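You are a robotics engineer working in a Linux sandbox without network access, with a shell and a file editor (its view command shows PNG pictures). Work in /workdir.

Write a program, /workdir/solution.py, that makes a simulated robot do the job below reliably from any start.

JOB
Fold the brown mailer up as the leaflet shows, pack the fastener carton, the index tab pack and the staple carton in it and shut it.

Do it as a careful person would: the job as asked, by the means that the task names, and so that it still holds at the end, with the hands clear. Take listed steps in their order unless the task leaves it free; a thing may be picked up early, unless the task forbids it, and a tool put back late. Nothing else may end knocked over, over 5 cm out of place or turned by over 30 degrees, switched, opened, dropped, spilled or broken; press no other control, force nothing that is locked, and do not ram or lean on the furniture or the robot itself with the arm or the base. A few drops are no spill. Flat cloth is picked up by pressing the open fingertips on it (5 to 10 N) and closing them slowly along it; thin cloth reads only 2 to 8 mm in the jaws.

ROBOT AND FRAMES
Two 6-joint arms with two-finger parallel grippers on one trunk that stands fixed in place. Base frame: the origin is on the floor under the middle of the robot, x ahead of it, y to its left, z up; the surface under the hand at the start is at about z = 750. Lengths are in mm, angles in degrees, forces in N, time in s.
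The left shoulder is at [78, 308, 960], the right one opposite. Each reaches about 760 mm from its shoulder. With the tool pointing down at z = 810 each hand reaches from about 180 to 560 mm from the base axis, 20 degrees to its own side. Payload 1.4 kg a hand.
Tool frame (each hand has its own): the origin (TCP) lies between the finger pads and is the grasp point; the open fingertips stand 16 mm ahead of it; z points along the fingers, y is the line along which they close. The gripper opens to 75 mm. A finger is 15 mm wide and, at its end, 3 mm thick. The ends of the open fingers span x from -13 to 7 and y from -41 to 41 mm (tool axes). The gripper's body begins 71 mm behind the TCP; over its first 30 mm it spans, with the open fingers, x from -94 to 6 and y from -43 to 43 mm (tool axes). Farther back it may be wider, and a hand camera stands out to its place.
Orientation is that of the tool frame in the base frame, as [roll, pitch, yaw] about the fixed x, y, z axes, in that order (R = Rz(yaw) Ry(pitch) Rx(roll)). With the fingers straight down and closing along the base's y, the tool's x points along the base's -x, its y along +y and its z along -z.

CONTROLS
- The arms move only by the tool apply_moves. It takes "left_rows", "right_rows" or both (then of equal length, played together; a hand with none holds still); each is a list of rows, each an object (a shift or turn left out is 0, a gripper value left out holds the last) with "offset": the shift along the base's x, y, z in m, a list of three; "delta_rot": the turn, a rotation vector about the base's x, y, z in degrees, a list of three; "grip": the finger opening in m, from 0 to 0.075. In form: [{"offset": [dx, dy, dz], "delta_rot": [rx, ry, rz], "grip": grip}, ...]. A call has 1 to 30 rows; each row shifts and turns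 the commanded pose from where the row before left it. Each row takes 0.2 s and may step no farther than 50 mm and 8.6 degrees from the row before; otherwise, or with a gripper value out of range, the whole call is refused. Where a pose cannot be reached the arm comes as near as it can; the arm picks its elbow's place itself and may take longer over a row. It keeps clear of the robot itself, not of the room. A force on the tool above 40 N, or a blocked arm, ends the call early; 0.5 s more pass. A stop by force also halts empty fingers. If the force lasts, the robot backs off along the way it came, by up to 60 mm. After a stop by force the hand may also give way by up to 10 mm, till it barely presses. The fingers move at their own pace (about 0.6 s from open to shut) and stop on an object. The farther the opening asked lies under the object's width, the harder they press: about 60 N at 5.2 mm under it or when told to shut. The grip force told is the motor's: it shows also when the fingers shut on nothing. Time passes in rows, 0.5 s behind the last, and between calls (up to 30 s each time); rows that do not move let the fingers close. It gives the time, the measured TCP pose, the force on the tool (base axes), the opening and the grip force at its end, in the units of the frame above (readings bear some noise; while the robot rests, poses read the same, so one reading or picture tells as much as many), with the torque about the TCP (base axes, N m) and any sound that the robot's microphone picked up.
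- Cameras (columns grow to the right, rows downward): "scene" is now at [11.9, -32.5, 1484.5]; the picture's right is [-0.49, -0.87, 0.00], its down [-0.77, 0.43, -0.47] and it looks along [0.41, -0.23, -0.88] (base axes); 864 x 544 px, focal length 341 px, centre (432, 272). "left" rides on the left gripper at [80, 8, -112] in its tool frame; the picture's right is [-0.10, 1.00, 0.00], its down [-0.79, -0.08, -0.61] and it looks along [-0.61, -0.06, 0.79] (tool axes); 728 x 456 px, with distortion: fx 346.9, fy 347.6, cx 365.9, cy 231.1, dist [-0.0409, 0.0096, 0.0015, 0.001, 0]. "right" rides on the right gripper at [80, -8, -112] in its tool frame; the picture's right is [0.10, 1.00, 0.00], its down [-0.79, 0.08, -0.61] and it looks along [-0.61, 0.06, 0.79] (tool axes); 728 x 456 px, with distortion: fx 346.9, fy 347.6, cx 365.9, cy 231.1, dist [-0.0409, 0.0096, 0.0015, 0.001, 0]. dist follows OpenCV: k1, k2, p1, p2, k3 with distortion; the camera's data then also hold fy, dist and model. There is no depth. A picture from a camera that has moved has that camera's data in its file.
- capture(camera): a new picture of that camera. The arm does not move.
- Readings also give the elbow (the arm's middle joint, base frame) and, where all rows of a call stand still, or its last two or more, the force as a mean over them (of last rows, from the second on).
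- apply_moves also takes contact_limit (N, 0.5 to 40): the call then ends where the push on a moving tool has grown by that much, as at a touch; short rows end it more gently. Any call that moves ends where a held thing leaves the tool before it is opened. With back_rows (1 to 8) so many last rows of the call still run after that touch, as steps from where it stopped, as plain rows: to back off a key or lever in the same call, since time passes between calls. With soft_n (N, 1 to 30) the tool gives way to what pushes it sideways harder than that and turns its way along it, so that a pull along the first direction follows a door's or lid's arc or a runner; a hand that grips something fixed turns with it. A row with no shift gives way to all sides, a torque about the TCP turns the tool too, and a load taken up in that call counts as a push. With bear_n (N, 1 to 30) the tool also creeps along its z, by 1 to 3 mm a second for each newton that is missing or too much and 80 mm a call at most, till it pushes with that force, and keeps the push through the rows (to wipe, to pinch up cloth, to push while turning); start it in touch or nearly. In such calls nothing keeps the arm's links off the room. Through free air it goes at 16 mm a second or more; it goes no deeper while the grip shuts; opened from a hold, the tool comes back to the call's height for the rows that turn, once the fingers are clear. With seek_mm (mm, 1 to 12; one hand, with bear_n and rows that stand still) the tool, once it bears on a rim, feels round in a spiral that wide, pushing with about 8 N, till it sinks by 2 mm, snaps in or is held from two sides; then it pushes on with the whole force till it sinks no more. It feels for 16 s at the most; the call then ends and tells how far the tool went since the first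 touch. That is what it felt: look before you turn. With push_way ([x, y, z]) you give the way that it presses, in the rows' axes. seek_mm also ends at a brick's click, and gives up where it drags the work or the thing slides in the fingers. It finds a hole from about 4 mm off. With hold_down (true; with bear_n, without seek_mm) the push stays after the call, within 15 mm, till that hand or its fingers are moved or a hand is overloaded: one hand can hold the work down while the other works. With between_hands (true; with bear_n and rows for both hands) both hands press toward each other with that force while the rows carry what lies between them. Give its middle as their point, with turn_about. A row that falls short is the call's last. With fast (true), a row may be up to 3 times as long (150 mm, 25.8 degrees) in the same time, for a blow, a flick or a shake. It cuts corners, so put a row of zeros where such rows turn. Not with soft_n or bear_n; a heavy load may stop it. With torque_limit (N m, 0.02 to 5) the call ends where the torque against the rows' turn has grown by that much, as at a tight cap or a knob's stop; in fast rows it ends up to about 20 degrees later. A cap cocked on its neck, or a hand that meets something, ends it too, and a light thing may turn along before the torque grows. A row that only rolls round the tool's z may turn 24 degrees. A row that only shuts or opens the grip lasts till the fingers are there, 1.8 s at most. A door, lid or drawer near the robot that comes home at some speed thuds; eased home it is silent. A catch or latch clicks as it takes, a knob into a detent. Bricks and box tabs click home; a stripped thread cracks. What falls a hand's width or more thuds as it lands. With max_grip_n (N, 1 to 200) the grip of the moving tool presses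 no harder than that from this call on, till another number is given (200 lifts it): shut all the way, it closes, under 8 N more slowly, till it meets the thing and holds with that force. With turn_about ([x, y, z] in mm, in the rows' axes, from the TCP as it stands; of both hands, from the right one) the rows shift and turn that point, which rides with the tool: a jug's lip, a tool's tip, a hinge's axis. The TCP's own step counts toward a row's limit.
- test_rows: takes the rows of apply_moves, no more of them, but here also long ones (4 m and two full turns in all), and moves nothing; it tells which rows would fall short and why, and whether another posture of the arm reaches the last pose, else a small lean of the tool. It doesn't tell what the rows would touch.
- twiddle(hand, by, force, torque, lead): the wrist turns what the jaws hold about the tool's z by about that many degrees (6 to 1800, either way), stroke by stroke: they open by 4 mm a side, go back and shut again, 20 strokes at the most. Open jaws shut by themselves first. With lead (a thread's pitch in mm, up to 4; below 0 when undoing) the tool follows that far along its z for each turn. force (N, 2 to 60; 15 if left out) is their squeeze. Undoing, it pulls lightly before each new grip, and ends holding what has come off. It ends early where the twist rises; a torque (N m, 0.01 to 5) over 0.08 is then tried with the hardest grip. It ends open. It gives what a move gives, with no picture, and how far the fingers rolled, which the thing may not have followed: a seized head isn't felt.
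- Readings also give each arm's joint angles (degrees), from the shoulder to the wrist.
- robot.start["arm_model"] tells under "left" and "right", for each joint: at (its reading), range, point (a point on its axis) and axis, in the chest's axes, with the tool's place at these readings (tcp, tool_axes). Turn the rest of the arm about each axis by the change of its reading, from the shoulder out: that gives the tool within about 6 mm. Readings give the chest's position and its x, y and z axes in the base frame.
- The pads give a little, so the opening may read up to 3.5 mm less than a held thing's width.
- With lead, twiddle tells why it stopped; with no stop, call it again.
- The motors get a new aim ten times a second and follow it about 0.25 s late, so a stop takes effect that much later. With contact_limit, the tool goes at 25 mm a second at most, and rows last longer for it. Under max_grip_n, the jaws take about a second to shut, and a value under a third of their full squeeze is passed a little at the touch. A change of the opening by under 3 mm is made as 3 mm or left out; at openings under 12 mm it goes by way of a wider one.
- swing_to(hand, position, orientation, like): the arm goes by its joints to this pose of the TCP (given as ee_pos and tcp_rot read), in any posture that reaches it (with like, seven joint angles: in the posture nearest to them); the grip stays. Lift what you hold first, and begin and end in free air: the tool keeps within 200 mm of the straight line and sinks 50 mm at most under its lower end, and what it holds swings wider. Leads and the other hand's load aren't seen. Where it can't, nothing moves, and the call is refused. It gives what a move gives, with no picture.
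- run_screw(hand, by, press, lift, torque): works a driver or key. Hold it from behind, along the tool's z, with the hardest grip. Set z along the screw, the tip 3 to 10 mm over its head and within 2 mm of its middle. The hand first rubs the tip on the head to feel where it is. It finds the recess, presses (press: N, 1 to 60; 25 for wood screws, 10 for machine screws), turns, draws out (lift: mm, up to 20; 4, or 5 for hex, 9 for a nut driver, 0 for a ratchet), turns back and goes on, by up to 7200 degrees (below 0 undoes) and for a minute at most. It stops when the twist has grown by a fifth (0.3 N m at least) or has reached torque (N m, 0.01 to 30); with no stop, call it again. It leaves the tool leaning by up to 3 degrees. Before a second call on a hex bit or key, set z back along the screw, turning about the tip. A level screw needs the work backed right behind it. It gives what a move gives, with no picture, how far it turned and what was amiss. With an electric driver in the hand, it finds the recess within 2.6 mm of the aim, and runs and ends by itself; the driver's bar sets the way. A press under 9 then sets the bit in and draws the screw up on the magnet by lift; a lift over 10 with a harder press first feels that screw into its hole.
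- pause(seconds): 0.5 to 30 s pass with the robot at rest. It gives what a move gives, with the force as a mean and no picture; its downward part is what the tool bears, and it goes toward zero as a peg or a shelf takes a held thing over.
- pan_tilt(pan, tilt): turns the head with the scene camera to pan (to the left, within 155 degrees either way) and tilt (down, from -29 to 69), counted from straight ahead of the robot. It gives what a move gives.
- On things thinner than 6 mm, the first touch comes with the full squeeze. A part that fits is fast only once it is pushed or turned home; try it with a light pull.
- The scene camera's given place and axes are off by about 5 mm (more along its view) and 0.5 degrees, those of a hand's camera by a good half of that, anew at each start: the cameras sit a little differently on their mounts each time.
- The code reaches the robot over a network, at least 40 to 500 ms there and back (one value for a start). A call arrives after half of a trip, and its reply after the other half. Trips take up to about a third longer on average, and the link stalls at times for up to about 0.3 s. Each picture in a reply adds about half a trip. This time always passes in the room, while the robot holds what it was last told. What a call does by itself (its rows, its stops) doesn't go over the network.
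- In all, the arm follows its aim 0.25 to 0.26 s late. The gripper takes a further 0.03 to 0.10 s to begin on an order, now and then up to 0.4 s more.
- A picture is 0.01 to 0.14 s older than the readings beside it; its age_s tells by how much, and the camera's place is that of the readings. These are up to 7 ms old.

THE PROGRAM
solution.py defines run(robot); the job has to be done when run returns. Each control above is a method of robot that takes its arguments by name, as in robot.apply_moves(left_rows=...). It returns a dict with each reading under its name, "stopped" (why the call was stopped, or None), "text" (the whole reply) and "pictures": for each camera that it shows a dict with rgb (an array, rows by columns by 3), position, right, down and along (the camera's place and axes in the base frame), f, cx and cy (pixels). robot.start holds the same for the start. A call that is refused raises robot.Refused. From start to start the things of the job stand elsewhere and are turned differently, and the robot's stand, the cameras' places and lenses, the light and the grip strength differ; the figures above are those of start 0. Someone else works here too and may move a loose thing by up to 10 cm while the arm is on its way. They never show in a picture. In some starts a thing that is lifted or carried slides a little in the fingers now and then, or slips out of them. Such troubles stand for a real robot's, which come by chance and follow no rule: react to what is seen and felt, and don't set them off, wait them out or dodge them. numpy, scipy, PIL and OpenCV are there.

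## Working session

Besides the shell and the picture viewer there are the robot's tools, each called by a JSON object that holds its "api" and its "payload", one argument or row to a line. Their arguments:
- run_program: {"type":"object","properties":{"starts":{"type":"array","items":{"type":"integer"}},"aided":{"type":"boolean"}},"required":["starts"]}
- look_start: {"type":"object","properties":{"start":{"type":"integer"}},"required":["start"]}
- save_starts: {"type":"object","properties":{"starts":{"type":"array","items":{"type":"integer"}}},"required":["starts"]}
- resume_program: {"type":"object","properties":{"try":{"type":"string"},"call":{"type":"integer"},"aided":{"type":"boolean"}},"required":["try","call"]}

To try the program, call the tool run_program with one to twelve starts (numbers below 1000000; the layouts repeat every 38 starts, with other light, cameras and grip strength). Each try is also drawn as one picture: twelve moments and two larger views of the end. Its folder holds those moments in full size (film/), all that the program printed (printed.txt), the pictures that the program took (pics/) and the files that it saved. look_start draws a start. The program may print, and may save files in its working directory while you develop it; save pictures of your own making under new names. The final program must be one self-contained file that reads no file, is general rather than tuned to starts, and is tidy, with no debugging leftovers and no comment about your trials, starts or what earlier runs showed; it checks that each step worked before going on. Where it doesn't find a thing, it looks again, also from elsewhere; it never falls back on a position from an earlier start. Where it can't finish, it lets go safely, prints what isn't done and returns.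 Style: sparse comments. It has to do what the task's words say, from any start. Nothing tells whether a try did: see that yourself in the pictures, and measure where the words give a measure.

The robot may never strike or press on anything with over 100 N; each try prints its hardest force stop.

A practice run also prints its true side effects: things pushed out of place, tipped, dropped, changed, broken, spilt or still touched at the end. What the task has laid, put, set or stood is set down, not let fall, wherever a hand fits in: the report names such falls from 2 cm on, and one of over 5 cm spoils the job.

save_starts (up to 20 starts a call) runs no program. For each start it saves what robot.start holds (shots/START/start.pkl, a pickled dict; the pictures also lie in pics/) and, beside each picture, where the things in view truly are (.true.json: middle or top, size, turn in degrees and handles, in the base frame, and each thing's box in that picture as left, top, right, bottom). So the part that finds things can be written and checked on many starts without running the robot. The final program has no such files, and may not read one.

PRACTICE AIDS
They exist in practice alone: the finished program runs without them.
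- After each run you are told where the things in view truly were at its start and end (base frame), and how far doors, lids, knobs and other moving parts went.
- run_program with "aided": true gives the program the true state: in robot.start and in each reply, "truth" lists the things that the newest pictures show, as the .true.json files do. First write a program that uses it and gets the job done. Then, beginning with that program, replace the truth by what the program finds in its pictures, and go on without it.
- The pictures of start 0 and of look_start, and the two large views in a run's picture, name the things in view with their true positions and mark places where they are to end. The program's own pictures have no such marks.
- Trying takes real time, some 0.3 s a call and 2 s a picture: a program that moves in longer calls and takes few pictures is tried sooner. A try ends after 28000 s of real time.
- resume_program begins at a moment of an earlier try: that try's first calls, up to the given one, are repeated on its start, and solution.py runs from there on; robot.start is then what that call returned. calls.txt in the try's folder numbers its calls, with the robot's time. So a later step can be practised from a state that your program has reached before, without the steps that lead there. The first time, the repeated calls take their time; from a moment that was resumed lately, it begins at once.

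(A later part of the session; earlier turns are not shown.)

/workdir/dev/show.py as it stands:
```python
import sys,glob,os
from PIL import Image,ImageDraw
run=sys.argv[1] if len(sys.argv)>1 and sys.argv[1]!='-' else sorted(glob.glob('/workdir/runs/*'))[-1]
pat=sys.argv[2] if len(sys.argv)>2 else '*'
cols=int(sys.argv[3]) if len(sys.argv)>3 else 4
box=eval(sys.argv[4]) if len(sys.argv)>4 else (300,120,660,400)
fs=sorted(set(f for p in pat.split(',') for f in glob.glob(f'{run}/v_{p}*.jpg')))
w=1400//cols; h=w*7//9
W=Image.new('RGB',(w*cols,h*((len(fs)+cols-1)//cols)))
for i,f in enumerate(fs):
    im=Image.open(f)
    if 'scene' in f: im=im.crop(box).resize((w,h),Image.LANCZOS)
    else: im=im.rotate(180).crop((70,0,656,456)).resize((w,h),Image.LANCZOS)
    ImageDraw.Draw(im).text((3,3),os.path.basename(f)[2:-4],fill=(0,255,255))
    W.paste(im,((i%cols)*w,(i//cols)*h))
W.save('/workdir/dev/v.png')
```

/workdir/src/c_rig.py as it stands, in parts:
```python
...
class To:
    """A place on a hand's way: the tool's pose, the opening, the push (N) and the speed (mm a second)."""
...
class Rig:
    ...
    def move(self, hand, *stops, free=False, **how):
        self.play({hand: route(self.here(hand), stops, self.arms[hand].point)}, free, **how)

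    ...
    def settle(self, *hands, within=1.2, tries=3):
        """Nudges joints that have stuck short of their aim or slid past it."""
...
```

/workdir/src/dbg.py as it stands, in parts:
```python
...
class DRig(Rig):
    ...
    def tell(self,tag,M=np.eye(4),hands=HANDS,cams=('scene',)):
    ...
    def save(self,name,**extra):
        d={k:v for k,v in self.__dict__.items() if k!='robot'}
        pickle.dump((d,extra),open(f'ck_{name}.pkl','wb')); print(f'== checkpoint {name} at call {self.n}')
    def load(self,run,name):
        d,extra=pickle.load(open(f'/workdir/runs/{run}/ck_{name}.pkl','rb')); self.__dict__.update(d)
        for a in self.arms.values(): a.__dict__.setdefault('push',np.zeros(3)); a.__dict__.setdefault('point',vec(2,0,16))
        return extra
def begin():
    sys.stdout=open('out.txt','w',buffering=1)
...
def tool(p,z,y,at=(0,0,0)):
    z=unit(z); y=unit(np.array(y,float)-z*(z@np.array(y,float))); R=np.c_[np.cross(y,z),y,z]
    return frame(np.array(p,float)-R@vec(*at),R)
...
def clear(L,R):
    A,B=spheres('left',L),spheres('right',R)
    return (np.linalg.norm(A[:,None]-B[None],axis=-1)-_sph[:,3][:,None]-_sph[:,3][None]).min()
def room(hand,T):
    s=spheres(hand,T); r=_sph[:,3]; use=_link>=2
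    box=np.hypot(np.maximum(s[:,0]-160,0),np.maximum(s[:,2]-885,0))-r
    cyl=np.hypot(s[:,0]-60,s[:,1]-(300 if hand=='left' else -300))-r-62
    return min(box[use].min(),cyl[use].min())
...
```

```bash
cd /workdir; cat > solution.py <<'EOF'
import sys; sys.path.insert(0,'/workdir/src')
from dbg import *
def run(robot):
    begin(); rig=DRig(robot); M=rig.load('023_start13','up')['M']; W=lambda *f: M[:3,:3]@vec(*f)
    o=60; L,R=rig.arms['left'],rig.arms['right']
    def P(u,z,tilt): return M@tool((u,0,z),(-sind(tilt),0,-cosd(tilt)),(-cosd(tilt),0,sind(tilt)),R.point)
    tip=lambda: apply(inv(M)@R.pose,R.point)
    def say(t,cams=()): rig.tell(t,M,[],cams=cams); print('      ',tip(),M[:3,:3].T@R.force)
    rig.move('right',To(P(157,94,75),speed=10),To(P(200,110,60),speed=40),To(P(250,60,55),speed=60),To(P(240,14,55),speed=60)); say('free',('right',))
    rig.move('right',To(P(212,14,55),speed=30)); say('under')
    def A(a,r=50,F=0): return To(P(166+r*cosd(a),r*sind(a)+3,max(10,75-a*.65)),speed=25,push=W(-F*sind(a),0,F*cosd(a)))
    last=30
    for top in (45,70,90,110,130,150,170):
        rig.move('right',*[A(a,50,2) for a in np.linspace(last,top,5)[1:]]); say(f'top{top}')
        last=max(top*.4,top-75)
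        for a in np.linspace(top,last,5)[1:]:
            rig.move('right',A(a)); say(f'   back{a:.0f}')
    say('end',('right','scene'))
EOF
```

```text
(no output)
```

{"api": "resume_program", "payload": {
  "try": "023_start13",
  "call": 49,
  "aided": true
}}

```text
start 13: the program ran to its end; ended at 170 s after 40 calls; force stops 0; side effects: mailer is still touched; mailer right inner is still touched; picture: runs/025_start13/film.png
truly, at the start (base frame, mm): brown mailer middle [356.0, -57.0, 751.0], turned -102.0 degrees; fastener carton middle [348.0, 295.0, 766.0], turned -94.0 degrees; brown mailer inside top [360.0, -58.0, 753.0], turned -102.0 degrees; index tab pack middle [433.0, 294.0, 766.0], turned -90.0 degrees; staple carton middle [518.0, 294.0, 766.0], turned -87.0 degrees; brown mailer front wall middle [266.0, -38.0, 751.0], turned to 0.0 degrees (shut 90.0, open 0.0); goods board middle [433.0, 294.0, 754.0], turned -90.0 degrees; brown mailer right front ear middle [244.0, -152.0, 751.0], turned to -0.0 degrees (shut 90.0, open 0.0); brown mailer left front ear middle [291.0, 75.0, 751.0], turned to -0.0 degrees (shut 90.0, open 0.0); brown mailer right outer wall middle [330.0, -182.0, 751.0], turned to -0.0 degrees (shut 90.0, open 0.0); brown mailer left outer wall middle [382.0, 68.0, 751.0], turned to -0.0 degrees (shut 90.0, open 0.0); brown mailer back wall middle [446.0, -76.0, 751.0], turned to -0.0 degrees (shut 90.0, open 0.0); brown mailer right wall top middle [323.0, -219.0, 751.0], turned to 0.0 degrees (shut 90.0, open 0.0); brown mailer left wall top middle [389.0, 106.0, 751.0], turned to 0.0 degrees (shut 90.0, open 0.0); brown mailer left inner wall middle [397.0, 142.0, 751.0], turned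 to 0.0 degrees (shut 90.0, open 0.0); brown mailer right back ear middle [421.0, -188.0, 751.0], turned to 0.0 degrees (shut 90.0, open 0.0)
truly, at the end (base frame, mm): brown mailer middle [399.0, -60.0, 751.0], turned -99.0 degrees; fastener carton middle [348.0, 295.0, 766.0], turned -94.0 degrees; brown mailer inside top [403.0, -60.0, 753.0], turned -99.0 degrees; index tab pack middle [433.0, 294.0, 766.0], turned -90.0 degrees; staple carton middle [518.0, 294.0, 766.0], turned -87.0 degrees; brown mailer right inner wall middle [373.0, -218.0, 794.0], turned to 1.8 degrees (shut 90.0, open 0.0); brown mailer right outer wall middle [379.0, -186.0, 753.0], turned to 1.8 degrees (shut 90.0, open 0.0); brown mailer right wall top middle [373.0, -220.0, 757.0], turned to 89.8 degrees (shut 90.0, open 0.0); brown mailer left outer wall middle [420.0, 67.0, 751.0], turned to 0.0 degrees (shut 90.0, open 0.0); brown mailer front wall middle [309.0, -45.0, 752.0], turned to 0.0 degrees (shut 90.0, open 0.0); brown mailer left front ear middle [329.0, 69.0, 752.0], turned to 0.0 degrees (shut 90.0, open 0.0); brown mailer left wall top middle [426.0, 104.0, 751.0], turned to -0.0 degrees (shut 90.0, open 0.0); brown mailer back wall middle [490.0, -75.0, 751.0], turned to -0.0 degrees (shut 90.0, open 0.0); brown mailer right back ear middle [470.0, -188.0, 752.0], turned to 0.0 degrees (shut 90.0, open 0.0); brown mailer right front ear middle [291.0, -159.0, 752.0], turned to -0.0 degrees (shut 90.0, open 0.0); brown mailer left back ear middle [508.0, 40.0, 752.0], turned to 0.0 degrees (shut 90.0, open 0.0)
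truly, parts that move: brown mailer front wall turns from 90 (shut) to 0 (open) degrees: 0 at the start, 0 to 0 on the way, 0 at the end; brown mailer right front ear turns from 90 (shut) to 0 (open) degrees: -0 at the start, -0 to -0 on the way, -0 at the end; brown mailer left front ear turns from 90 (shut) to 0 (open) degrees: -0 at the start, -0 to -0 on the way, 0 at the end; brown mailer right outer wall turns from 90 (shut) to 0 (open) degrees: -0 at the start, -0 to 15.6 on the way, 1.8 at the end; brown mailer left outer wall turns from 90 (shut) to 0 (open) degrees: -0 at the start, -0 to -0 on the way, 0 at the end; brown mailer back wall turns from 90 (shut) to 0 (open) degrees: -0 at the start, -0 to -0 on the way, -0 at the end; brown mailer right wall top turns from 90 (shut) to 0 (open) degrees: 0 at the start, 0 to 157.4 on the way, 89.8 at the end; brown mailer left wall top turns from 90 (shut) to 0 (open) degrees: 0 at the start, 0 to 0 on the way, -0 at the end
```

```bash
cd /workdir; cat $(ls -d runs/* | tail -1)/out.txt | cut -c1-260 | sed -z 's/\n      / /g'
```

```text
#51 107s free: M=399,-59,751 -99 t0 rt=35.6 ri=-0.3   [238.7  -4.   14.1] [1.  0.  1.9]
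#52 108s under: M=399,-59,751 -99 t0 rt=35.6 ri=-0.3   [211.9  -2.8  12.7] [ 2.   4.4 -3. ]
#53 110s top45: M=399,-59,751 -99 t0 ro=5.2 rt=44.7 ri=2.4   [194.5  -2.3  44.2] [ 0.2  3.5 -1.5]
#54 112s    back38: M=399,-59,751 -99 t0 ro=2.0 rt=36.0 ri=1.3   [206.8  -1.4  32.6] [-1.9 -4.6  1. ]
#55 112s    back32: M=399,-59,751 -99 t0 ro=2.0 rt=36.0 ri=1.3   [210.   0.  28.] [-3.3 -3.1  0.7]
#56 113s    back25: M=399,-59,751 -99 t0 ro=2.0 rt=36.0 ri=1.3   [213.2   0.9  22.5] [-2.9 -2.3  1.5]
#57 114s    back18: M=399,-59,751 -99 t0 ro=2.0 rt=36.0 ri=1.3   [214.7   0.5  17.1] [-1.9 -1.8  1.5]
#58 118s top70: M=399,-59,751 -99 t0 ro=7.1 rt=61.7 ri=6.2   [177.4  -1.5  52.9] [ 1.1 -0.6 -2.7]
#59 119s    back60: M=399,-59,751 -99 t0 ro=6.5 rt=43.7 ri=3.1   [194.   -1.7  44.6] [-0.7 -1.1  3. ]
#60 120s    back49: M=399,-59,751 -99 t0 ro=3.8 rt=39.2 ri=2.0   [201.2  -2.4  38.2] [-1.6 -4.1  0.3]
#61 121s    back38: M=399,-59,751 -99 t0 ro=2.1 rt=36.0 ri=1.4   [206.7   0.1  33.1] [-3.1 -2.2  1.3]
#62 122s    back28: M=399,-59,751 -99 t0 ro=2.1 rt=36.0 ri=1.4   [211.8   0.6  25.7] [-0.7 -3.4  0.9]
#63 126s top90: M=399,-59,751 -99 t0 ro=8.4 rt=76.4 ri=8.8   [162.8  -2.1  53.8] [ 2.6 -4.  -0.2]
#64 128s    back76: M=399,-59,751 -99 t0 ro=7.2 rt=54.3 ri=4.6   [183.1  -2.5  49.2] [-0.2  4.5 -0.9]
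#65 129s    back63: M=399,-59,751 -99 t0 ro=6.3 rt=46.5 ri=3.1   [192.5  -2.2  45.3] [0.6 0.1 2. ]
#66 130s    back50: M=399,-59,751 -99 t0 ro=3.1 rt=40.3 ri=1.7   [202.1  -4.3  38.1] [-1.  -2.8  0.9]
#67 131s    back36: M=399,-59,751 -99 t0 ro=2.1 rt=38.4 ri=1.3   [208.2  -0.9  31.2] [-1.1 -2.9  0.8]
#68 135s top110: M=399,-59,751 -99 t0 ro=7.3 rt=99.4 ri=8.7   [146.5  -2.4  49.8] [ 3.3 -3.3  0.8]
#69 136s    back94: M=399,-59,751 -99 t0 ro=4.2 rt=77.2 ri=5.6   [168.2  -2.4  50.6] [-0.6  3.2 -1.1]
#70 137s    back77: M=399,-59,751 -99 t0 ro=5.1 rt=60.8 ri=3.1   [181.9  -2.7  49.2] [-0.7  3.1 -1.5]
#71 139s    back60: M=399,-59,751 -99 t0 ro=3.1 rt=51.6 ri=1.8   [193.5  -0.8  44.4] [-0.   0.2  2.2]
#72 140s    back44: M=399,-59,751 -99 t0 ro=2.1 rt=48.4 ri=1.4   [203.2  -0.6  36.4] [-1.5 -3.6  1. ]
#73 144s top130: M=399,-59,751 -99 t0 ro=5.3 rt=121.1 ri=8.2   [133.8  -2.6  40.4] [ 4.4 -3.8  0.8]
#74 146s    back111: M=399,-59,751 -99 t0 ro=3.2 rt=101.4 ri=6.1   [149.5  -2.6  48.5] [-1.1  3.4 -0.7]
#75 147s    back92: M=399,-59,751 -99 t0 ro=3.3 rt=81.8 ri=3.9   [167.   -2.6  50.7] [-1.1  3.9 -1.5]
#76 148s    back74: M=399,-60,751 -99 t0 ro=2.7 rt=63.6 ri=1.7   [183.5  -3.1  47.3] [-0.4  3.4 -1. ]
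#77 150s    back55: M=399,-60,751 -99 t0 ro=2.2 rt=60.4 ri=1.4   [197.   -1.5  42.2] [-0.6 -0.4  1.8]
#78 154s top150: M=399,-60,751 -99 t0 ro=3.1 rt=141.7 ri=7.6   [124.2  -1.1  27.4] [ 3.2 -2.2  1.5]
#79 156s    back131: M=399,-60,751 -99 t0 ro=1.0 rt=122.9 ri=6.2   [135.   -1.2  39.3] [-1.6  3.2 -1.1]
#80 157s    back112: M=399,-60,751 -99 t0 ro=1.6 rt=104.0 ri=4.4   [149.7  -0.8  47.6] [-1.6  3.2 -1.5]
#81 158s    back94: M=399,-60,751 -99 t0 ro=2.3 rt=86.7 ri=2.7   [164.6  -2.   51.5] [-1.9  4.2 -1.3]
#82 160s    back75: M=399,-60,751 -99 t0 ro=2.2 rt=72.2 ri=1.4   [180.8  -1.1  49.4] [-0.8  3.2 -0.9]
#83 164s top170: M=399,-60,751 -99 t0 rt=157.4 ri=9.9   [118.3  -0.3  12.6] [ 1.9 -1.2  2.8]
#84 166s    back151: M=399,-60,751 -99 t0 rt=144.3 ri=6.5   [123.9   0.4  26.2] [ 0.5 -0.4 -1.3]
#85 167s    back132: M=399,-60,751 -99 t0 rt=125.3 ri=4.8   [135.4  -0.1  38.5] [-1.7  3.  -0.9]
#86 168s    back114: M=399,-60,751 -99 t0 ro=1.9 rt=107.4 ri=3.4   [147.7  -0.1  47.7] [-1.2  3.1 -1.3]
#87 170s    back95: M=399,-60,751 -99 t0 ro=1.8 rt=89.8 ri=1.8   [163.1  -0.5  51.6] [-2.1  3.7  0.1]
#89 170s end: M=399,-60,751 -99 t0 ro=1.8 rt=89.8 ri=1.8   [163.1  -0.5  51.6] [-2.1  3.7  0.1]
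```

```bash
cd /workdir
cat >> src/a_base.py <<'EOF'
EOF
python3 - <<'EOF'
s=open('/workdir/src/a_base.py').read()
s=s.replace('''class Arm:''','''def stance(tu, tv, spin):
    """Fingers down with their sloping backs toward the azimuth spin, then tipped toward (tu, tv), in degrees."""
    return from_rotvec((tv, -tu, 0)) @ rz(spin) @ DOWN


class Arm:''')
open('/workdir/src/a_base.py','w').write(s)
EOF
cat > solution.py <<'EOF'
import sys; sys.path.insert(0,'/workdir/src')
from dbg import *
def run(robot):
    begin(); rig=DRig(robot); M=rig.load('021_start13','held')['M']; W=lambda *f: M[:3,:3]@vec(*f)
    o=45; L,R=rig.arms['left'],rig.arms['right']
    def P(p,s,arm=R): Q=stance(*s); return M@frame(vec(*p)-Q@arm.point,Q)
    tip=lambda: apply(inv(M)@R.pose,R.point)
    def say(t,cams=()): rig.tell(t,M,[],cams=cams); print('      ',tip(),M[:3,:3].T@R.force,apply(inv(M)@L.pose,L.point))
    T=L.goal; R.point=vec(2,-o/2,16)
    rig.move('right',To(P((160,-85,50),(-8,0,90)),o))
    H=lambda z: P((-20,-35,z),(25,12,50),L)
    rig.move('left',To(T,speed=20),To(shifted(T,(0,0,25)),speed=60),To(H(20),speed=60),To(H(3),speed=20),To(H(3),push=(0,0,-12),speed=20))
    V=-85
    rig.move('right',To(P((148,V,8),(-8,0,90)),speed=60)); rig.settle('right')
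    rig.move('right',To(P((148,V,0),(-8,0,90)),speed=15)); say('down',('right',))
    F=5
    rig.move('right',To(P((143.3,V,0),(-8,0,90)),speed=15),To(P((143.3,V,0),(-8,0,90)),push=W(-F,0,-1),speed=15)); say('edge')
    def go(a): m=min(a,10)/7; return To(P((89.9+53.4*cosd(a),V,53.4*sind(a)),(-8-a*.5,0,90)),push=W(-F*cosd(a)-m*sind(a),0,-F*sind(a)+m*cosd(a)),speed=15)
    for a in (4,8,14,20,28,36,45):
        rig.move('right',go(a)); say(f'a{a}')
    rig.move('right',To(go(45).T,speed=15),To(P((160,V,45),(-30,0,90)),speed=40)); say('free',('right',))
    rig.save('ear',M=M)
    o=70; R.point=vec(2,-o/2,16); V=-112; S=(-50,0,90)
    rig.move('right',To(P((155,V,20),S),o,speed=60),To(P((150,V,5),S),speed=30)); rig.settle('right'); say('low')
    for u in (130,110,100,92,84,76):
        rig.move('right',To(P((u,V,3.5),S),speed=20,push=W(-1 if u<105 else 0,0,0))); say(f'u{u}')
    for a in (10,20,30,40,50):
        rig.move('right',To(P((76,-57.5-55*cosd(a),55*sind(a)),S),speed=20,push=W(0,2.5*sind(a),2.5*cosd(a)))); say(f'a{a}')
    say('up',('right',))
    rig.move('right',To(P((76,-112,12),S),speed=30),To(P((165,-115,12),S),speed=40)); say('out',('right',))
    rig.save('wall',M=M)
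EOF
```

```text
(no output)
```

{"api": "resume_program", "payload": {
  "try": "021_start13",
  "call": 32,
  "aided": true
}}

```text
start 13: the program crashed; ended at 105 s after 19 calls; force stops 0; side effects: mailer is still touched; picture: runs/026_start13/film.png
truly, at the start (base frame, mm): brown mailer middle [356.0, -57.0, 751.0], turned -102.0 degrees; fastener carton middle [348.0, 295.0, 766.0], turned -94.0 degrees; brown mailer inside top [360.0, -58.0, 753.0], turned -102.0 degrees; index tab pack middle [433.0, 294.0, 766.0], turned -90.0 degrees; staple carton middle [518.0, 294.0, 766.0], turned -87.0 degrees; brown mailer front wall middle [266.0, -38.0, 751.0], turned to 0.0 degrees (shut 90.0, open 0.0); goods board middle [433.0, 294.0, 754.0], turned -90.0 degrees; brown mailer right front ear middle [244.0, -152.0, 751.0], turned to -0.0 degrees (shut 90.0, open 0.0); brown mailer left front ear middle [291.0, 75.0, 751.0], turned to -0.0 degrees (shut 90.0, open 0.0); brown mailer right outer wall middle [330.0, -182.0, 751.0], turned to -0.0 degrees (shut 90.0, open 0.0); brown mailer left outer wall middle [382.0, 68.0, 751.0], turned to -0.0 degrees (shut 90.0, open 0.0); brown mailer back wall middle [446.0, -76.0, 751.0], turned to -0.0 degrees (shut 90.0, open 0.0); brown mailer right wall top middle [323.0, -219.0, 751.0], turned to 0.0 degrees (shut 90.0, open 0.0); brown mailer left wall top middle [389.0, 106.0, 751.0], turned to 0.0 degrees (shut 90.0, open 0.0); brown mailer left inner wall middle [397.0, 142.0, 751.0], turned to 0.0 degrees (shut 90.0, open 0.0); brown mailer right back ear middle [421.0, -188.0, 751.0], turned to 0.0 degrees (shut 90.0, open 0.0)
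truly, at the end (base frame, mm): brown mailer middle [399.0, -60.0, 751.0], turned -99.0 degrees; fastener carton middle [348.0, 295.0, 766.0], turned -94.0 degrees; brown mailer inside top [403.0, -60.0, 753.0], turned -99.0 degrees; index tab pack middle [433.0, 294.0, 766.0], turned -90.0 degrees; staple carton middle [518.0, 294.0, 766.0], turned -87.0 degrees; brown mailer right front ear middle [291.0, -158.0, 759.0], turned to 16.0 degrees (shut 90.0, open 0.0); brown mailer front wall middle [309.0, -45.0, 751.0], turned to 0.0 degrees (shut 90.0, open 0.0); brown mailer left front ear middle [329.0, 69.0, 752.0], turned to 0.0 degrees (shut 90.0, open 0.0); brown mailer left outer wall middle [420.0, 67.0, 751.0], turned to 0.0 degrees (shut 90.0, open 0.0); brown mailer right outer wall middle [379.0, -186.0, 752.0], turned to 0.0 degrees (shut 90.0, open 0.0); brown mailer right wall top middle [372.0, -223.0, 752.0], turned to 0.0 degrees (shut 90.0, open 0.0); brown mailer right inner wall middle [366.0, -260.0, 752.0], turned to -0.0 degrees (shut 90.0, open 0.0); brown mailer back wall middle [490.0, -75.0, 751.0], turned to -0.0 degrees (shut 90.0, open 0.0); brown mailer left wall top middle [426.0, 104.0, 752.0], turned to -0.0 degrees (shut 90.0, open 0.0); brown mailer left back ear middle [508.0, 40.0, 752.0], turned to 0.0 degrees (shut 90.0, open 0.0); brown mailer left inner wall middle [432.0, 141.0, 752.0], turned to -0.0 degrees (shut 90.0, open 0.0)
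truly, parts that move: brown mailer front wall turns from 90 (shut) to 0 (open) degrees: 0 at the start, 0 to 0.2 on the way, 0 at the end; brown mailer right front ear turns from 90 (shut) to 0 (open) degrees: -0 at the start, -0 to 40.2 on the way, 16 at the end; brown mailer left front ear turns from 90 (shut) to 0 (open) degrees: -0 at the start, -0 to -0 on the way, 0 at the end; brown mailer right outer wall turns from 90 (shut) to 0 (open) degrees: -0 at the start, -0 to -0 on the way, 0 at the end; brown mailer left outer wall turns from 90 (shut) to 0 (open) degrees: -0 at the start, -0 to -0 on the way, 0 at the end; brown mailer back wall turns from 90 (shut) to 0 (open) degrees: -0 at the start, -0 to -0 on the way, -0 at the end; brown mailer right wall top turns from 90 (shut) to 0 (open) degrees: 0 at the start, 0 to 0 on the way, 0 at the end; brown mailer left wall top turns from 90 (shut) to 0 (open) degrees: 0 at the start, 0 to 0 on the way, -0 at the end
Traceback (most recent call last):
  File "solution.py", line 24, in run
    rig.move('right',To(P((155,V,20),S),o,speed=60),To(P((150,V,5),S),speed=30)); rig.settle('right'); say('low')
    ~~~~~~~~^^^^^^^^^^^^^^^^^^^^^^^^^^^^^^^^^^^^^^^^^^^^^^^^^^^^^^^^^^^^^^^^^^^^
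  File "/workdir/src/c_rig.py", line 96, in move
    self.play({hand: route(self.here(hand), stops, self.arms[hand].point)}, free, **how)
    ~~~~~~~~~^^^^^^^^^^^^^^^^^^^^^^^^^^^^^^^^^^^^^^^^^^^^^^^^^^^^^^^^^^^^^^^^^^^^^^^^^^^
  File "/workdir/src/c_rig.py", line 58, in play
    self.send(plans, **how)
    ~~~~~~~~~^^^^^^^^^^^^^^
  File "/workdir/src/c_rig.py", line 89, in send
    raise Trouble('stopped: ' + reply['text'])
a_base.Trouble: stopped: time_s: 105.0
left_ee_pos: [361.6, -23.2, 768.4]
left_tcp_rot: [-165.2, 23.7, 135.9]
left_contact_force: [-0.2, 2.4, 16.6]
left_ft_torque: [0.04, -0.03, 0.0]
left_opening: 0.0
left_grip_force: 43.1
left_joint angles: [41.3, 40.7, 0.0, 101.9, 14.3, 74.1, -2.7]
left_elbow: [204.0, 173.0, 1159.9]
right_ee_pos: [271.5, -185.4, 810.3]
right_tcp_rot: [136.1, 6.1, 170.2]
right_contact_force: [0.8, 1.0, 2.5]
right_ft_torque: [-0.04, 0.09, -0.02]
right_opening: 69.9
right_grip_force: 0.0
right_joint angles: [-1.1, 10.8, 0.0, 150.6, 4.5, 47.6, 11.7]
right_elbow: [130.0, -301.0, 1219.1]
right hand out of reach, approached as far as the arm can: row 4 (row 4: the arm would meet the robot's body; short by 9.0 mm and 5.0 degrees)
right joints allow a turn about the tool's z of: [110.0, 0.0]
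chest position: [-0.2, -0.0, 960.1]
chest axes: [[1.0, 0.0, 0.0002], [0.0, 1.0, -0.0001], [-0.0002, 0.0001, 1.0]]
head pan, tilt: [17.9, 62.8]
```

```bash
cd /workdir; cat $(ls -d runs/* | tail -1)/out.txt | cut -c1-260 | sed -z 's/\n      / /g'; python3 dev/show.py
```

```text
#40 92s down: M=399,-60,751 -99 t0    [148.8 -83.5   0.4] [0.3 0.8 4.4] [-24.3 -37.3   1. ]
#41 94s edge: M=399,-60,751 -99 t0    [144.2 -81.8   0.7] [ 7.5 -2.7  3. ] [-24.3 -37.3   1. ]
#42 95s a4: M=399,-60,751 -99 t0 rfe=1.1   [143.5 -82.6   3.2] [ 2.3  2.7 -2.6] [-24.4 -37.3   1. ]
#43 96s a8: M=399,-60,751 -99 t0 rfe=5.5   [143.2 -82.9   7.3] [ 1.8  1.8 -1.3] [-24.4 -37.3   1. ]
#44 97s a14: M=399,-60,751 -99 t0 rfe=11.4   [142.6 -82.7  12.8] [ 2.8  2.2 -1.2] [-24.4 -37.3   1. ]
#45 98s a20: M=399,-60,751 -99 t0 rfe=16.4   [141.7 -82.7  17.5] [ 2.6  1.9 -1.5] [-24.4 -37.3   1. ]
#46 99s a28: M=399,-60,751 -99 t0 rfe=23.8   [139.2 -82.9  23.8] [3.1 2.7 0.2] [-24.4 -37.3   1. ]
#47 100s a36: M=399,-60,751 -99 t0 rfe=31.7   [136.1 -83.   30.4] [3.2 3.  0.4] [-24.4 -37.2   1. ]
#48 101s a45: M=399,-60,751 -99 t0 rfe=40.2   [131.8 -83.3  36.8] [3.3 1.3 2. ] [-24.4 -37.2   1. ]
#50 104s free: M=399,-60,751 -99 t0 rfe=16.0   [161.8 -84.   45.1] [-0.9  3.  -1.3] [-24.4 -37.3   1. ]
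== checkpoint ear at call 50
   !! 51 right hand out of reach, approached as far as the arm can: row 4 (row 4: the arm would meet the robot's body; short by 9.0 mm and 5.0 degrees)
```

```bash
cd /workdir; ls; ls src dev runs | head -100; wc -l src/*.py
```

```text
dev
pics
runs
shots
solution.py
src
start0
dev:
D.pkl
__pycache__
blank.py
bot.py
geo.py
grip.py
kin.py
lib.py
m0.jpg
m12.jpg
m24.jpg
m36.jpg
plan1.py
poses.pkl
probe.pkl
probe1.py
probe2.pkl
probe3.py
probe4.py
probeb.pkl
probeb2.pkl
show.py
spheres.pkl
stiff.pkl
stiff.py
t1.py
t2.py
t3.py
t4.py
tab.py
tops.py
v.png
v2.png
views.pkl
vis.py

runs:
002_start1
004_start1
005_start13
006_start13
006_start16
007_start6
008_start13
009_start13
010_start13
011_start13
012_start13
013_start13
014_start13
015_start13
016_start13
017_start13
018_start13
019_start13
020_start13
021_start13
022_start13
023_start13
024_start13
025_start13
026_start13

src:
__pycache__
a_base.py
b_cam.py
c_rig.py
dbg.py
  225 src/a_base.py
  210 src/b_cam.py
  168 src/c_rig.py
   85 src/dbg.py
  688 total
```

```bash
cd /workdir; cat src/a_base.py src/c_rig.py
```

```text
import numpy as np
import cv2
from scipy.optimize import least_squares
from scipy.spatial.transform import Rotation

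HANDS = ('left', 'right')
TABLE = 750.0
CARD = 2.7


class Trouble(Exception):
    """A step did not work."""


# ---------------------------------------------------------------- geometry

def vec(*a):
    return np.array(a, float)


def unit(v):
    return np.asarray(v, float) / np.linalg.norm(v)


def sind(a):
    return np.sin(np.radians(a))


def cosd(a):
    return np.cos(np.radians(a))


def wrap(a):
    return (a + 180) % 360 - 180


def rx(a):
    c, s = cosd(a), sind(a)
    return np.array([[1, 0, 0], [0, c, -s], [0, s, c]])


def ry(a):
    c, s = cosd(a), sind(a)
    return np.array([[c, 0, s], [0, 1, 0], [-s, 0, c]])


def rz(a):
    c, s = cosd(a), sind(a)
    return np.array([[c, -s, 0], [s, c, 0], [0, 0, 1]])


def to_rotvec(R):
    return Rotation.from_matrix(R).as_rotvec(degrees=True)


def from_rotvec(w):
    return Rotation.from_rotvec(w, degrees=True).as_matrix()


def frame(p=(0, 0, 0), R=np.eye(3)):
    T = np.eye(4)
    T[:3, :3], T[:3, 3] = R, p
    return T


def inv(T):
    return frame(-T[:3, :3].T @ T[:3, 3], T[:3, :3].T)


def apply(T, P):
    return np.asarray(P, float) @ T[:3, :3].T + T[:3, 3]


def flat(x, y, yaw, z=TABLE):
    return frame((x, y, z), rz(yaw))


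def yaw_of(T):
    return np.degrees(np.arctan2(T[1, 0], T[0, 0]))


def gap(A, B):
    """Distance (mm) and angle (degrees) between two frames."""
    c = (np.trace(A[:3, :3].T @ B[:3, :3]) - 1) / 2
    return np.linalg.norm(A[:3, 3] - B[:3, 3]), np.degrees(np.arccos(np.clip(c, -1, 1)))


def blend(A, B, t, about=(0, 0, 0)):
    R = from_rotvec(t * to_rotvec(B[:3, :3] @ A[:3, :3].T)) @ A[:3, :3]
    return frame((1 - t) * apply(A, about) + t * apply(B, about) - R @ vec(*about), R)


def shifted(T, d):
    return frame(T[:3, 3] + d, T[:3, :3])


# ---------------------------------------------------------------- arm and hand

LIMITS = np.array([[-148, 173], [-88, 118], [24, 175], [-88, 88], [2, 178], [-118, 118]], float)
STIFFNESS = vec(80, 80, 80, 10, 10, 10)
MIRROR = np.diag([1., -1, 1, 1])
SHOULDER = vec(60, -300, 960)
FLANGE = np.array([[0, 0, 1.], [0, 1, 0], [-1, 0, 0]])
DOWN = np.diag([-1., 1, -1])
# Sections of a finger: z, x of its back edge, thickness. Its straight edge lies at x = 6.5.
FIN = [(16, -3, 3), (3, -16, 5), (-13, -32, 7.5), (-26, -45, 13), (-37, -60, 17.5), (-45, -94, 21),
       (-53, -94, 24), (-70, -94, 24)]


def forward(hand, q):
    R = rz(q[0])
    p = SHOULDER + R @ vec(20, 0, 0)
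    for turn, link in ((q[1], (0, 0, 264)), (q[2] - 90, (245, 0, 60)), (q[3], (74, 0, 0))):
        R = R @ ry(turn)
        p = p + R @ vec(*link)
    R = R @ rz(90 - q[4]) @ rx(q[5])
    T = frame(p + R @ vec(166.3, 0, -44), R @ FLANGE)
    return MIRROR @ T @ MIRROR if hand == 'left' else T


def inverse(hand, T):
    """Joint angles for a tool pose; out of reach, the elbow's angle comes out under its limit."""
    if hand == 'left':
        T = MIRROR @ T @ MIRROR
    R = T[:3, :3]
    w = T[:3, 3] - 166.3 * R[:, 2] - 44 * R[:, 0] - SHOULDER
    q1 = np.degrees(np.arctan2(w[1], w[0]))
    M = rz(-q1) @ R @ FLANGE.T
    q5 = np.degrees(np.arccos(np.clip(M[1, 0], -1, 1)))
    pitch = np.degrees(np.arctan2(-M[2, 0], M[0, 0]))
    N = rz(q5 - 90) @ ry(-pitch) @ M
    q6 = np.degrees(np.arctan2(N[2, 1], N[1, 1]))
    x, z = np.hypot(w[0], w[1]) - 20 - 74 * cosd(pitch), w[2] + 74 * sind(pitch)
    fore = np.hypot(245, 60)
    c = (x * x + z * z - 264 ** 2 - fore ** 2) / (2 * 264 * fore)
    bend = np.arccos(np.clip(c, -1, 1))
    q2 = np.degrees(np.arctan2(x, z) - np.arctan2(fore * np.sin(bend), 264 + fore * np.cos(bend)))
    q3 = np.degrees(bend + np.arctan2(60, 245)) - 100 * max(c - 1, 0)
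    return vec(q1, q2, q3, wrap(pitch - q2 - q3 + 90), q5, q6)


def give(hand, q, force, point):
    """How far the soft joints' commands must lie off for a point of the tool to push with a force."""
    if not np.any(force):
        return np.zeros(6)
    p = apply(forward(hand, q), point)
    lever = np.array([apply(forward(hand, q + e), point) - p for e in .01 * np.eye(6)]) / np.radians(.01)
    return np.degrees(lever @ force / 1000 / STIFFNESS)


def slack(q):
    return min((q - LIMITS[:, 0]).min(), (LIMITS[:, 1] - q).min())


def camera_mount(hand):
    s = 1 if hand == 'left' else -1
    along, right = unit((-80, -8 * s, 104)), unit((-8 * s, 80, 0))
    return frame((80, 7.85 * s, -111), np.c_[right, np.cross(along, right), along])


def hand_solids(opening):
    solids = []
    for s in (1, -1):
        rings = [np.array([(x, s * (opening / 2 + y), z) for x in (back, 6.5) for y in (0, thick)])
                 for z, back, thick in FIN]
        solids += [np.vstack(pair) for pair in zip(rings, rings[1:])]
    return solids + [np.array([(x, y, z) for x in (-94, 6) for y in (-43, 43) for z in (-65, -85)], float)]


def heading(hand, p):
    return np.degrees(np.arctan2(p[1] - (300 if hand == 'left' else -300), p[0] - 60))


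def leaning(hand, p, lean=0, roll=0):
    """Fingers down, leant away from the hand's shoulder and rolled about their own axis."""
    return frame(p, rz(heading(hand, p)) @ ry(-lean) @ DOWN @ rz(roll))


def stance(tu, tv, spin):
    """Fingers down with their sloping backs toward the azimuth spin, then tipped toward (tu, tv), in degrees."""
    return from_rotvec((tv, -tu, 0)) @ rz(spin) @ DOWN


class Arm:
    """What is known of one arm: its joints' offsets, play and friction, and its camera's seat."""
    PLAY = vec(.3, .05, 0, .1, .18, .08)

    def __init__(self, hand, reply):
        self.hand = hand
        self.offset = np.zeros(6)
        self.mount = camera_mount(hand)
        self.lag = {1: vec(.5, .9, 1.1, 1.3, 1., .9), -1: vec(.55, 1.9, 1.2, 1.3, 1.1, 1.)}
        self.way = np.zeros(6)
        self.read(reply)
        self.command = self.reading
        self.aim = self.q.copy()
        self.grip = self.opening
        self.push = np.zeros(3)
        self.point = vec(2, 0, 16)

    def read(self, reply):
        h = self.hand
        self.reading = frame(reply[h + '_ee_pos'],
                             Rotation.from_euler('xyz', reply[h + '_tcp_rot'], degrees=True).as_matrix())
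        self.q = inverse(h, self.reading)
        self.opening = reply[h + '_opening']
        self.force = vec(*reply[h + '_contact_force'])

    def true_joints(self, q):
        return q + self.offset - self.PLAY * self.way

    @property
    def pose(self):
        return forward(self.hand, self.true_joints(self.q))

    @property
    def goal(self):
        return forward(self.hand, self.aim + self.offset)

    def joints_for(self, T):
        return inverse(self.hand, T) - self.offset

    def lead(self, way):
        """How far each joint's command has to run ahead of it."""
        return way * (np.where(way > 0, self.lag[1], self.lag[-1]) + self.PLAY)
from b_cam import *


# ---------------------------------------------------------------- moving the arms

class To:
    """A place on a hand's way: the tool's pose, the opening, the push (N) and the speed (mm a second)."""

    def __init__(self, T, grip=None, push=(0, 0, 0), speed=120):
        self.T, self.grip, self.push, self.speed = T, grip, vec(*push), speed


def route(A, stops, about):
    rows = []
    for B in stops:
        grip = A.grip if B.grip is None else B.grip
        pace = B.speed / 5
        far = np.linalg.norm(apply(B.T, about) - apply(A.T, about))
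        n = int(np.ceil(max(1, far / pace, gap(A.T, B.T)[1] / min(7, pace / 1.5), abs(grip - A.grip) / max(pace, 12),
                            np.linalg.norm(B.push - A.push) / max(pace / 2, 2.5))))
        rows += [To(blend(A.T, B.T, t, about), A.grip + (grip - A.grip) * t, A.push + (B.push - A.push) * t)
                 for t in np.arange(1, n + 1) / n]
        A = rows[-1]
    return rows


class Rig:
    def __init__(self, robot):
        self.robot = robot
        self.arms = {h: Arm(h, robot.start) for h in HANDS}
        self.heard = []
        self.sightings = []
        self.tips = []
        self.scene_error = np.eye(4)

    def call(self, name, **args):
        return getattr(self.robot, name)(**args)

    def here(self, hand):
        arm = self.arms[hand]
        return To(arm.goal, arm.grip, arm.push)

    def play(self, paths, free=False, **how):
        """Plays rows of (true pose, grip) with each joint led by its friction."""
        n = max(map(len, paths.values()))
        plans = {}
        for h, path in paths.items():
            arm = self.arms[h]
            aim, way, plan = arm.aim, arm.way, []
            for row in path + path[-1:] * (n - len(path)):
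                q = arm.joints_for(row.T)
                if slack(q) < -1:
                    raise Trouble(f'the {h} arm cannot reach {row.T[:3, 3].round()} {q.round()}')
                way = np.clip(way + (q - aim) / .12, -1, 1)
                aim = q
                plan.append((aim, way, row.grip, row.push))
            plans[h] = plan
        self.send(plans, **how)
        if free:
            for h in paths:
                arm = self.arms[h]
                for way in (1, -1):
                    short = np.clip((arm.aim + arm.PLAY * way - arm.q) * way, -.6, .6)
                    arm.lag[way] += .3 * short * (arm.way == way)

    def send(self, plans, **how):
        rows = {h: [] for h in plans}
        for step in zip(*plans.values()):
            targets = {}
            for h, (aim, way, _, push) in zip(plans, step):
                arm = self.arms[h]
                q = aim + arm.lead(way) + give(h, aim + arm.offset, push, arm.point)
                q = np.clip(q, LIMITS[:, 0] + (1, 1, -4, .5, .5, .5), LIMITS[:, 1] - .5)
                targets[h] = forward(h, q)
            parts = int(max(np.ceil(max(np.divide(gap(self.arms[h].command, T), (49, 8.4)))) for h, T in targets.items()))
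            parts = max(parts, 1)
            for h, (aim, way, grip, push) in zip(plans, step):
                arm = self.arms[h]
                row = {'offset': ((targets[h][:3, 3] - arm.command[:3, 3]) / parts / 1000).tolist(),
                       'delta_rot': (to_rotvec(targets[h][:3, :3] @ arm.command[:3, :3].T) / parts).tolist(),
                       'grip': float(np.clip(grip, 0, 75)) / 1000}
                rows[h] += [row] * parts
                arm.command, arm.aim, arm.way, arm.grip, arm.push = targets[h], aim, way, grip, push
        total = len(rows[h])
        for a in range(0, total, 30):
            reply = self.call('apply_moves', **{h + '_rows': r[a:a + 30] for h, r in rows.items()}, **how)
            self.take(reply)
            if reply['stopped'] or 'out of reach' in reply['text']:
                raise Trouble('stopped: ' + reply['text'])

    def take(self, reply):
        for arm in self.arms.values():
            arm.read(reply)

    def move(self, hand, *stops, free=False, **how):
        self.play({hand: route(self.here(hand), stops, self.arms[hand].point)}, free, **how)

    def both(self, stops, **how):
        self.play({h: route(self.here(h), s, self.arms[h].point) for h, s in stops.items()}, **how)

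    def swing(self, goals):
        """Takes hands through free air by their joints; goals holds a (pose, grip) for each."""
        paths = {}
        for h, (T, grip) in goals.items():
            arm = self.arms[h]
            q = arm.joints_for(T)
            n = int(np.ceil(max(np.abs(q - arm.aim).max() / 5, gap(arm.goal, T)[0] / 32, 1))) + 2
            ease = np.linspace(0, 1, n + 1)[1:]
            ease = .5 * ease + .25 * (1 - np.cos(np.pi * ease))
            paths[h] = [To(forward(h, arm.aim + (q - arm.aim) * t + arm.offset), arm.grip if grip is None else grip)
                        for t in ease]
            paths[h].append(paths[h][-1])
        self.play(paths, free=True)

    def settle(self, *hands, within=1.2, tries=3):
        """Nudges joints that have stuck short of their aim or slid past it."""
        for _ in range(tries):
            plans = {}
            for h in hands:
                arm = self.arms[h]
                if gap(arm.pose, arm.goal)[0] < within:
                    continue
                miss = arm.aim + arm.offset - arm.true_joints(arm.q)
                way = np.where(np.abs(miss) > .12, np.sign(miss), arm.way)
                for s in (1, -1):
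                    arm.lag[s] += (arm.way == s) * np.where(way == s, .8, .4) * np.clip(miss * s, -.6, .6)
                plans[h] = [(arm.aim, way, arm.grip, arm.push)] * 2
            if not plans:
                return
            self.send(plans)

    def look(self, name):
        view = View(name, self.call('capture', camera=name)['pictures'][name])
        if name == 'scene':
            view.T = view.told @ self.scene_error
            return view
        arm = self.arms[name]
        view.q = inverse(name, view.told @ inv(camera_mount(name))) - arm.PLAY * arm.way
        view.T = forward(name, view.q + arm.offset) @ arm.mount
        view.hide(hand_solids(arm.opening), 12, arm.mount)
        return view

    def calibrate(self, M):
        """Fits the joints' offsets, the cameras' seats and the blank's pose to all sightings."""
        def unpack(x):
            arms = {h: (x[k:k + 6], frame(x[k + 6:k + 9], from_rotvec(x[k + 9:k + 12])))
                    for h, k in zip(HANDS, (3, 15))}
            seats = {h: frame(camera_mount(h)[:3, 3] + E[:3, 3], E[:3, :3] @ camera_mount(h)[:3, :3])
                     for h, (_, E) in arms.items()}
            return flat(M[0, 3] + x[0], M[1, 3] + x[1], yaw_of(M) + x[2]), {h: a[0] for h, a in arms.items()}, seats

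        def residuals(x):
            blank, offsets, seats = unpack(x)
            r = [x / np.r_[7, 7, .6, np.tile([1.2, 1, 1, 3, 2.5, 2.5, 3, 3, 3, .4, .4, .4], 2)]]
            for view, T in self.sightings:
                h = view.name
                E = inv(forward(h, view.q + offsets[h])) @ blank @ T @ inv(seats[h])
                r += [E[:3, 3] / .8, to_rotvec(E[:3, :3]) / .25]
            for view, tip, uv in self.tips:
                r.append((view.project(tip, seats[view.name]) - uv) / .7)
            return np.concatenate(r)

        fit = least_squares(residuals, np.zeros(27), loss='soft_l1', max_nfev=25)
        blank, offsets, seats = unpack(fit.x)
        for h, arm in self.arms.items():
            arm.offset, arm.mount = offsets[h], seats[h]
        self.misfit = fit.fun[27:]
        return blank
```

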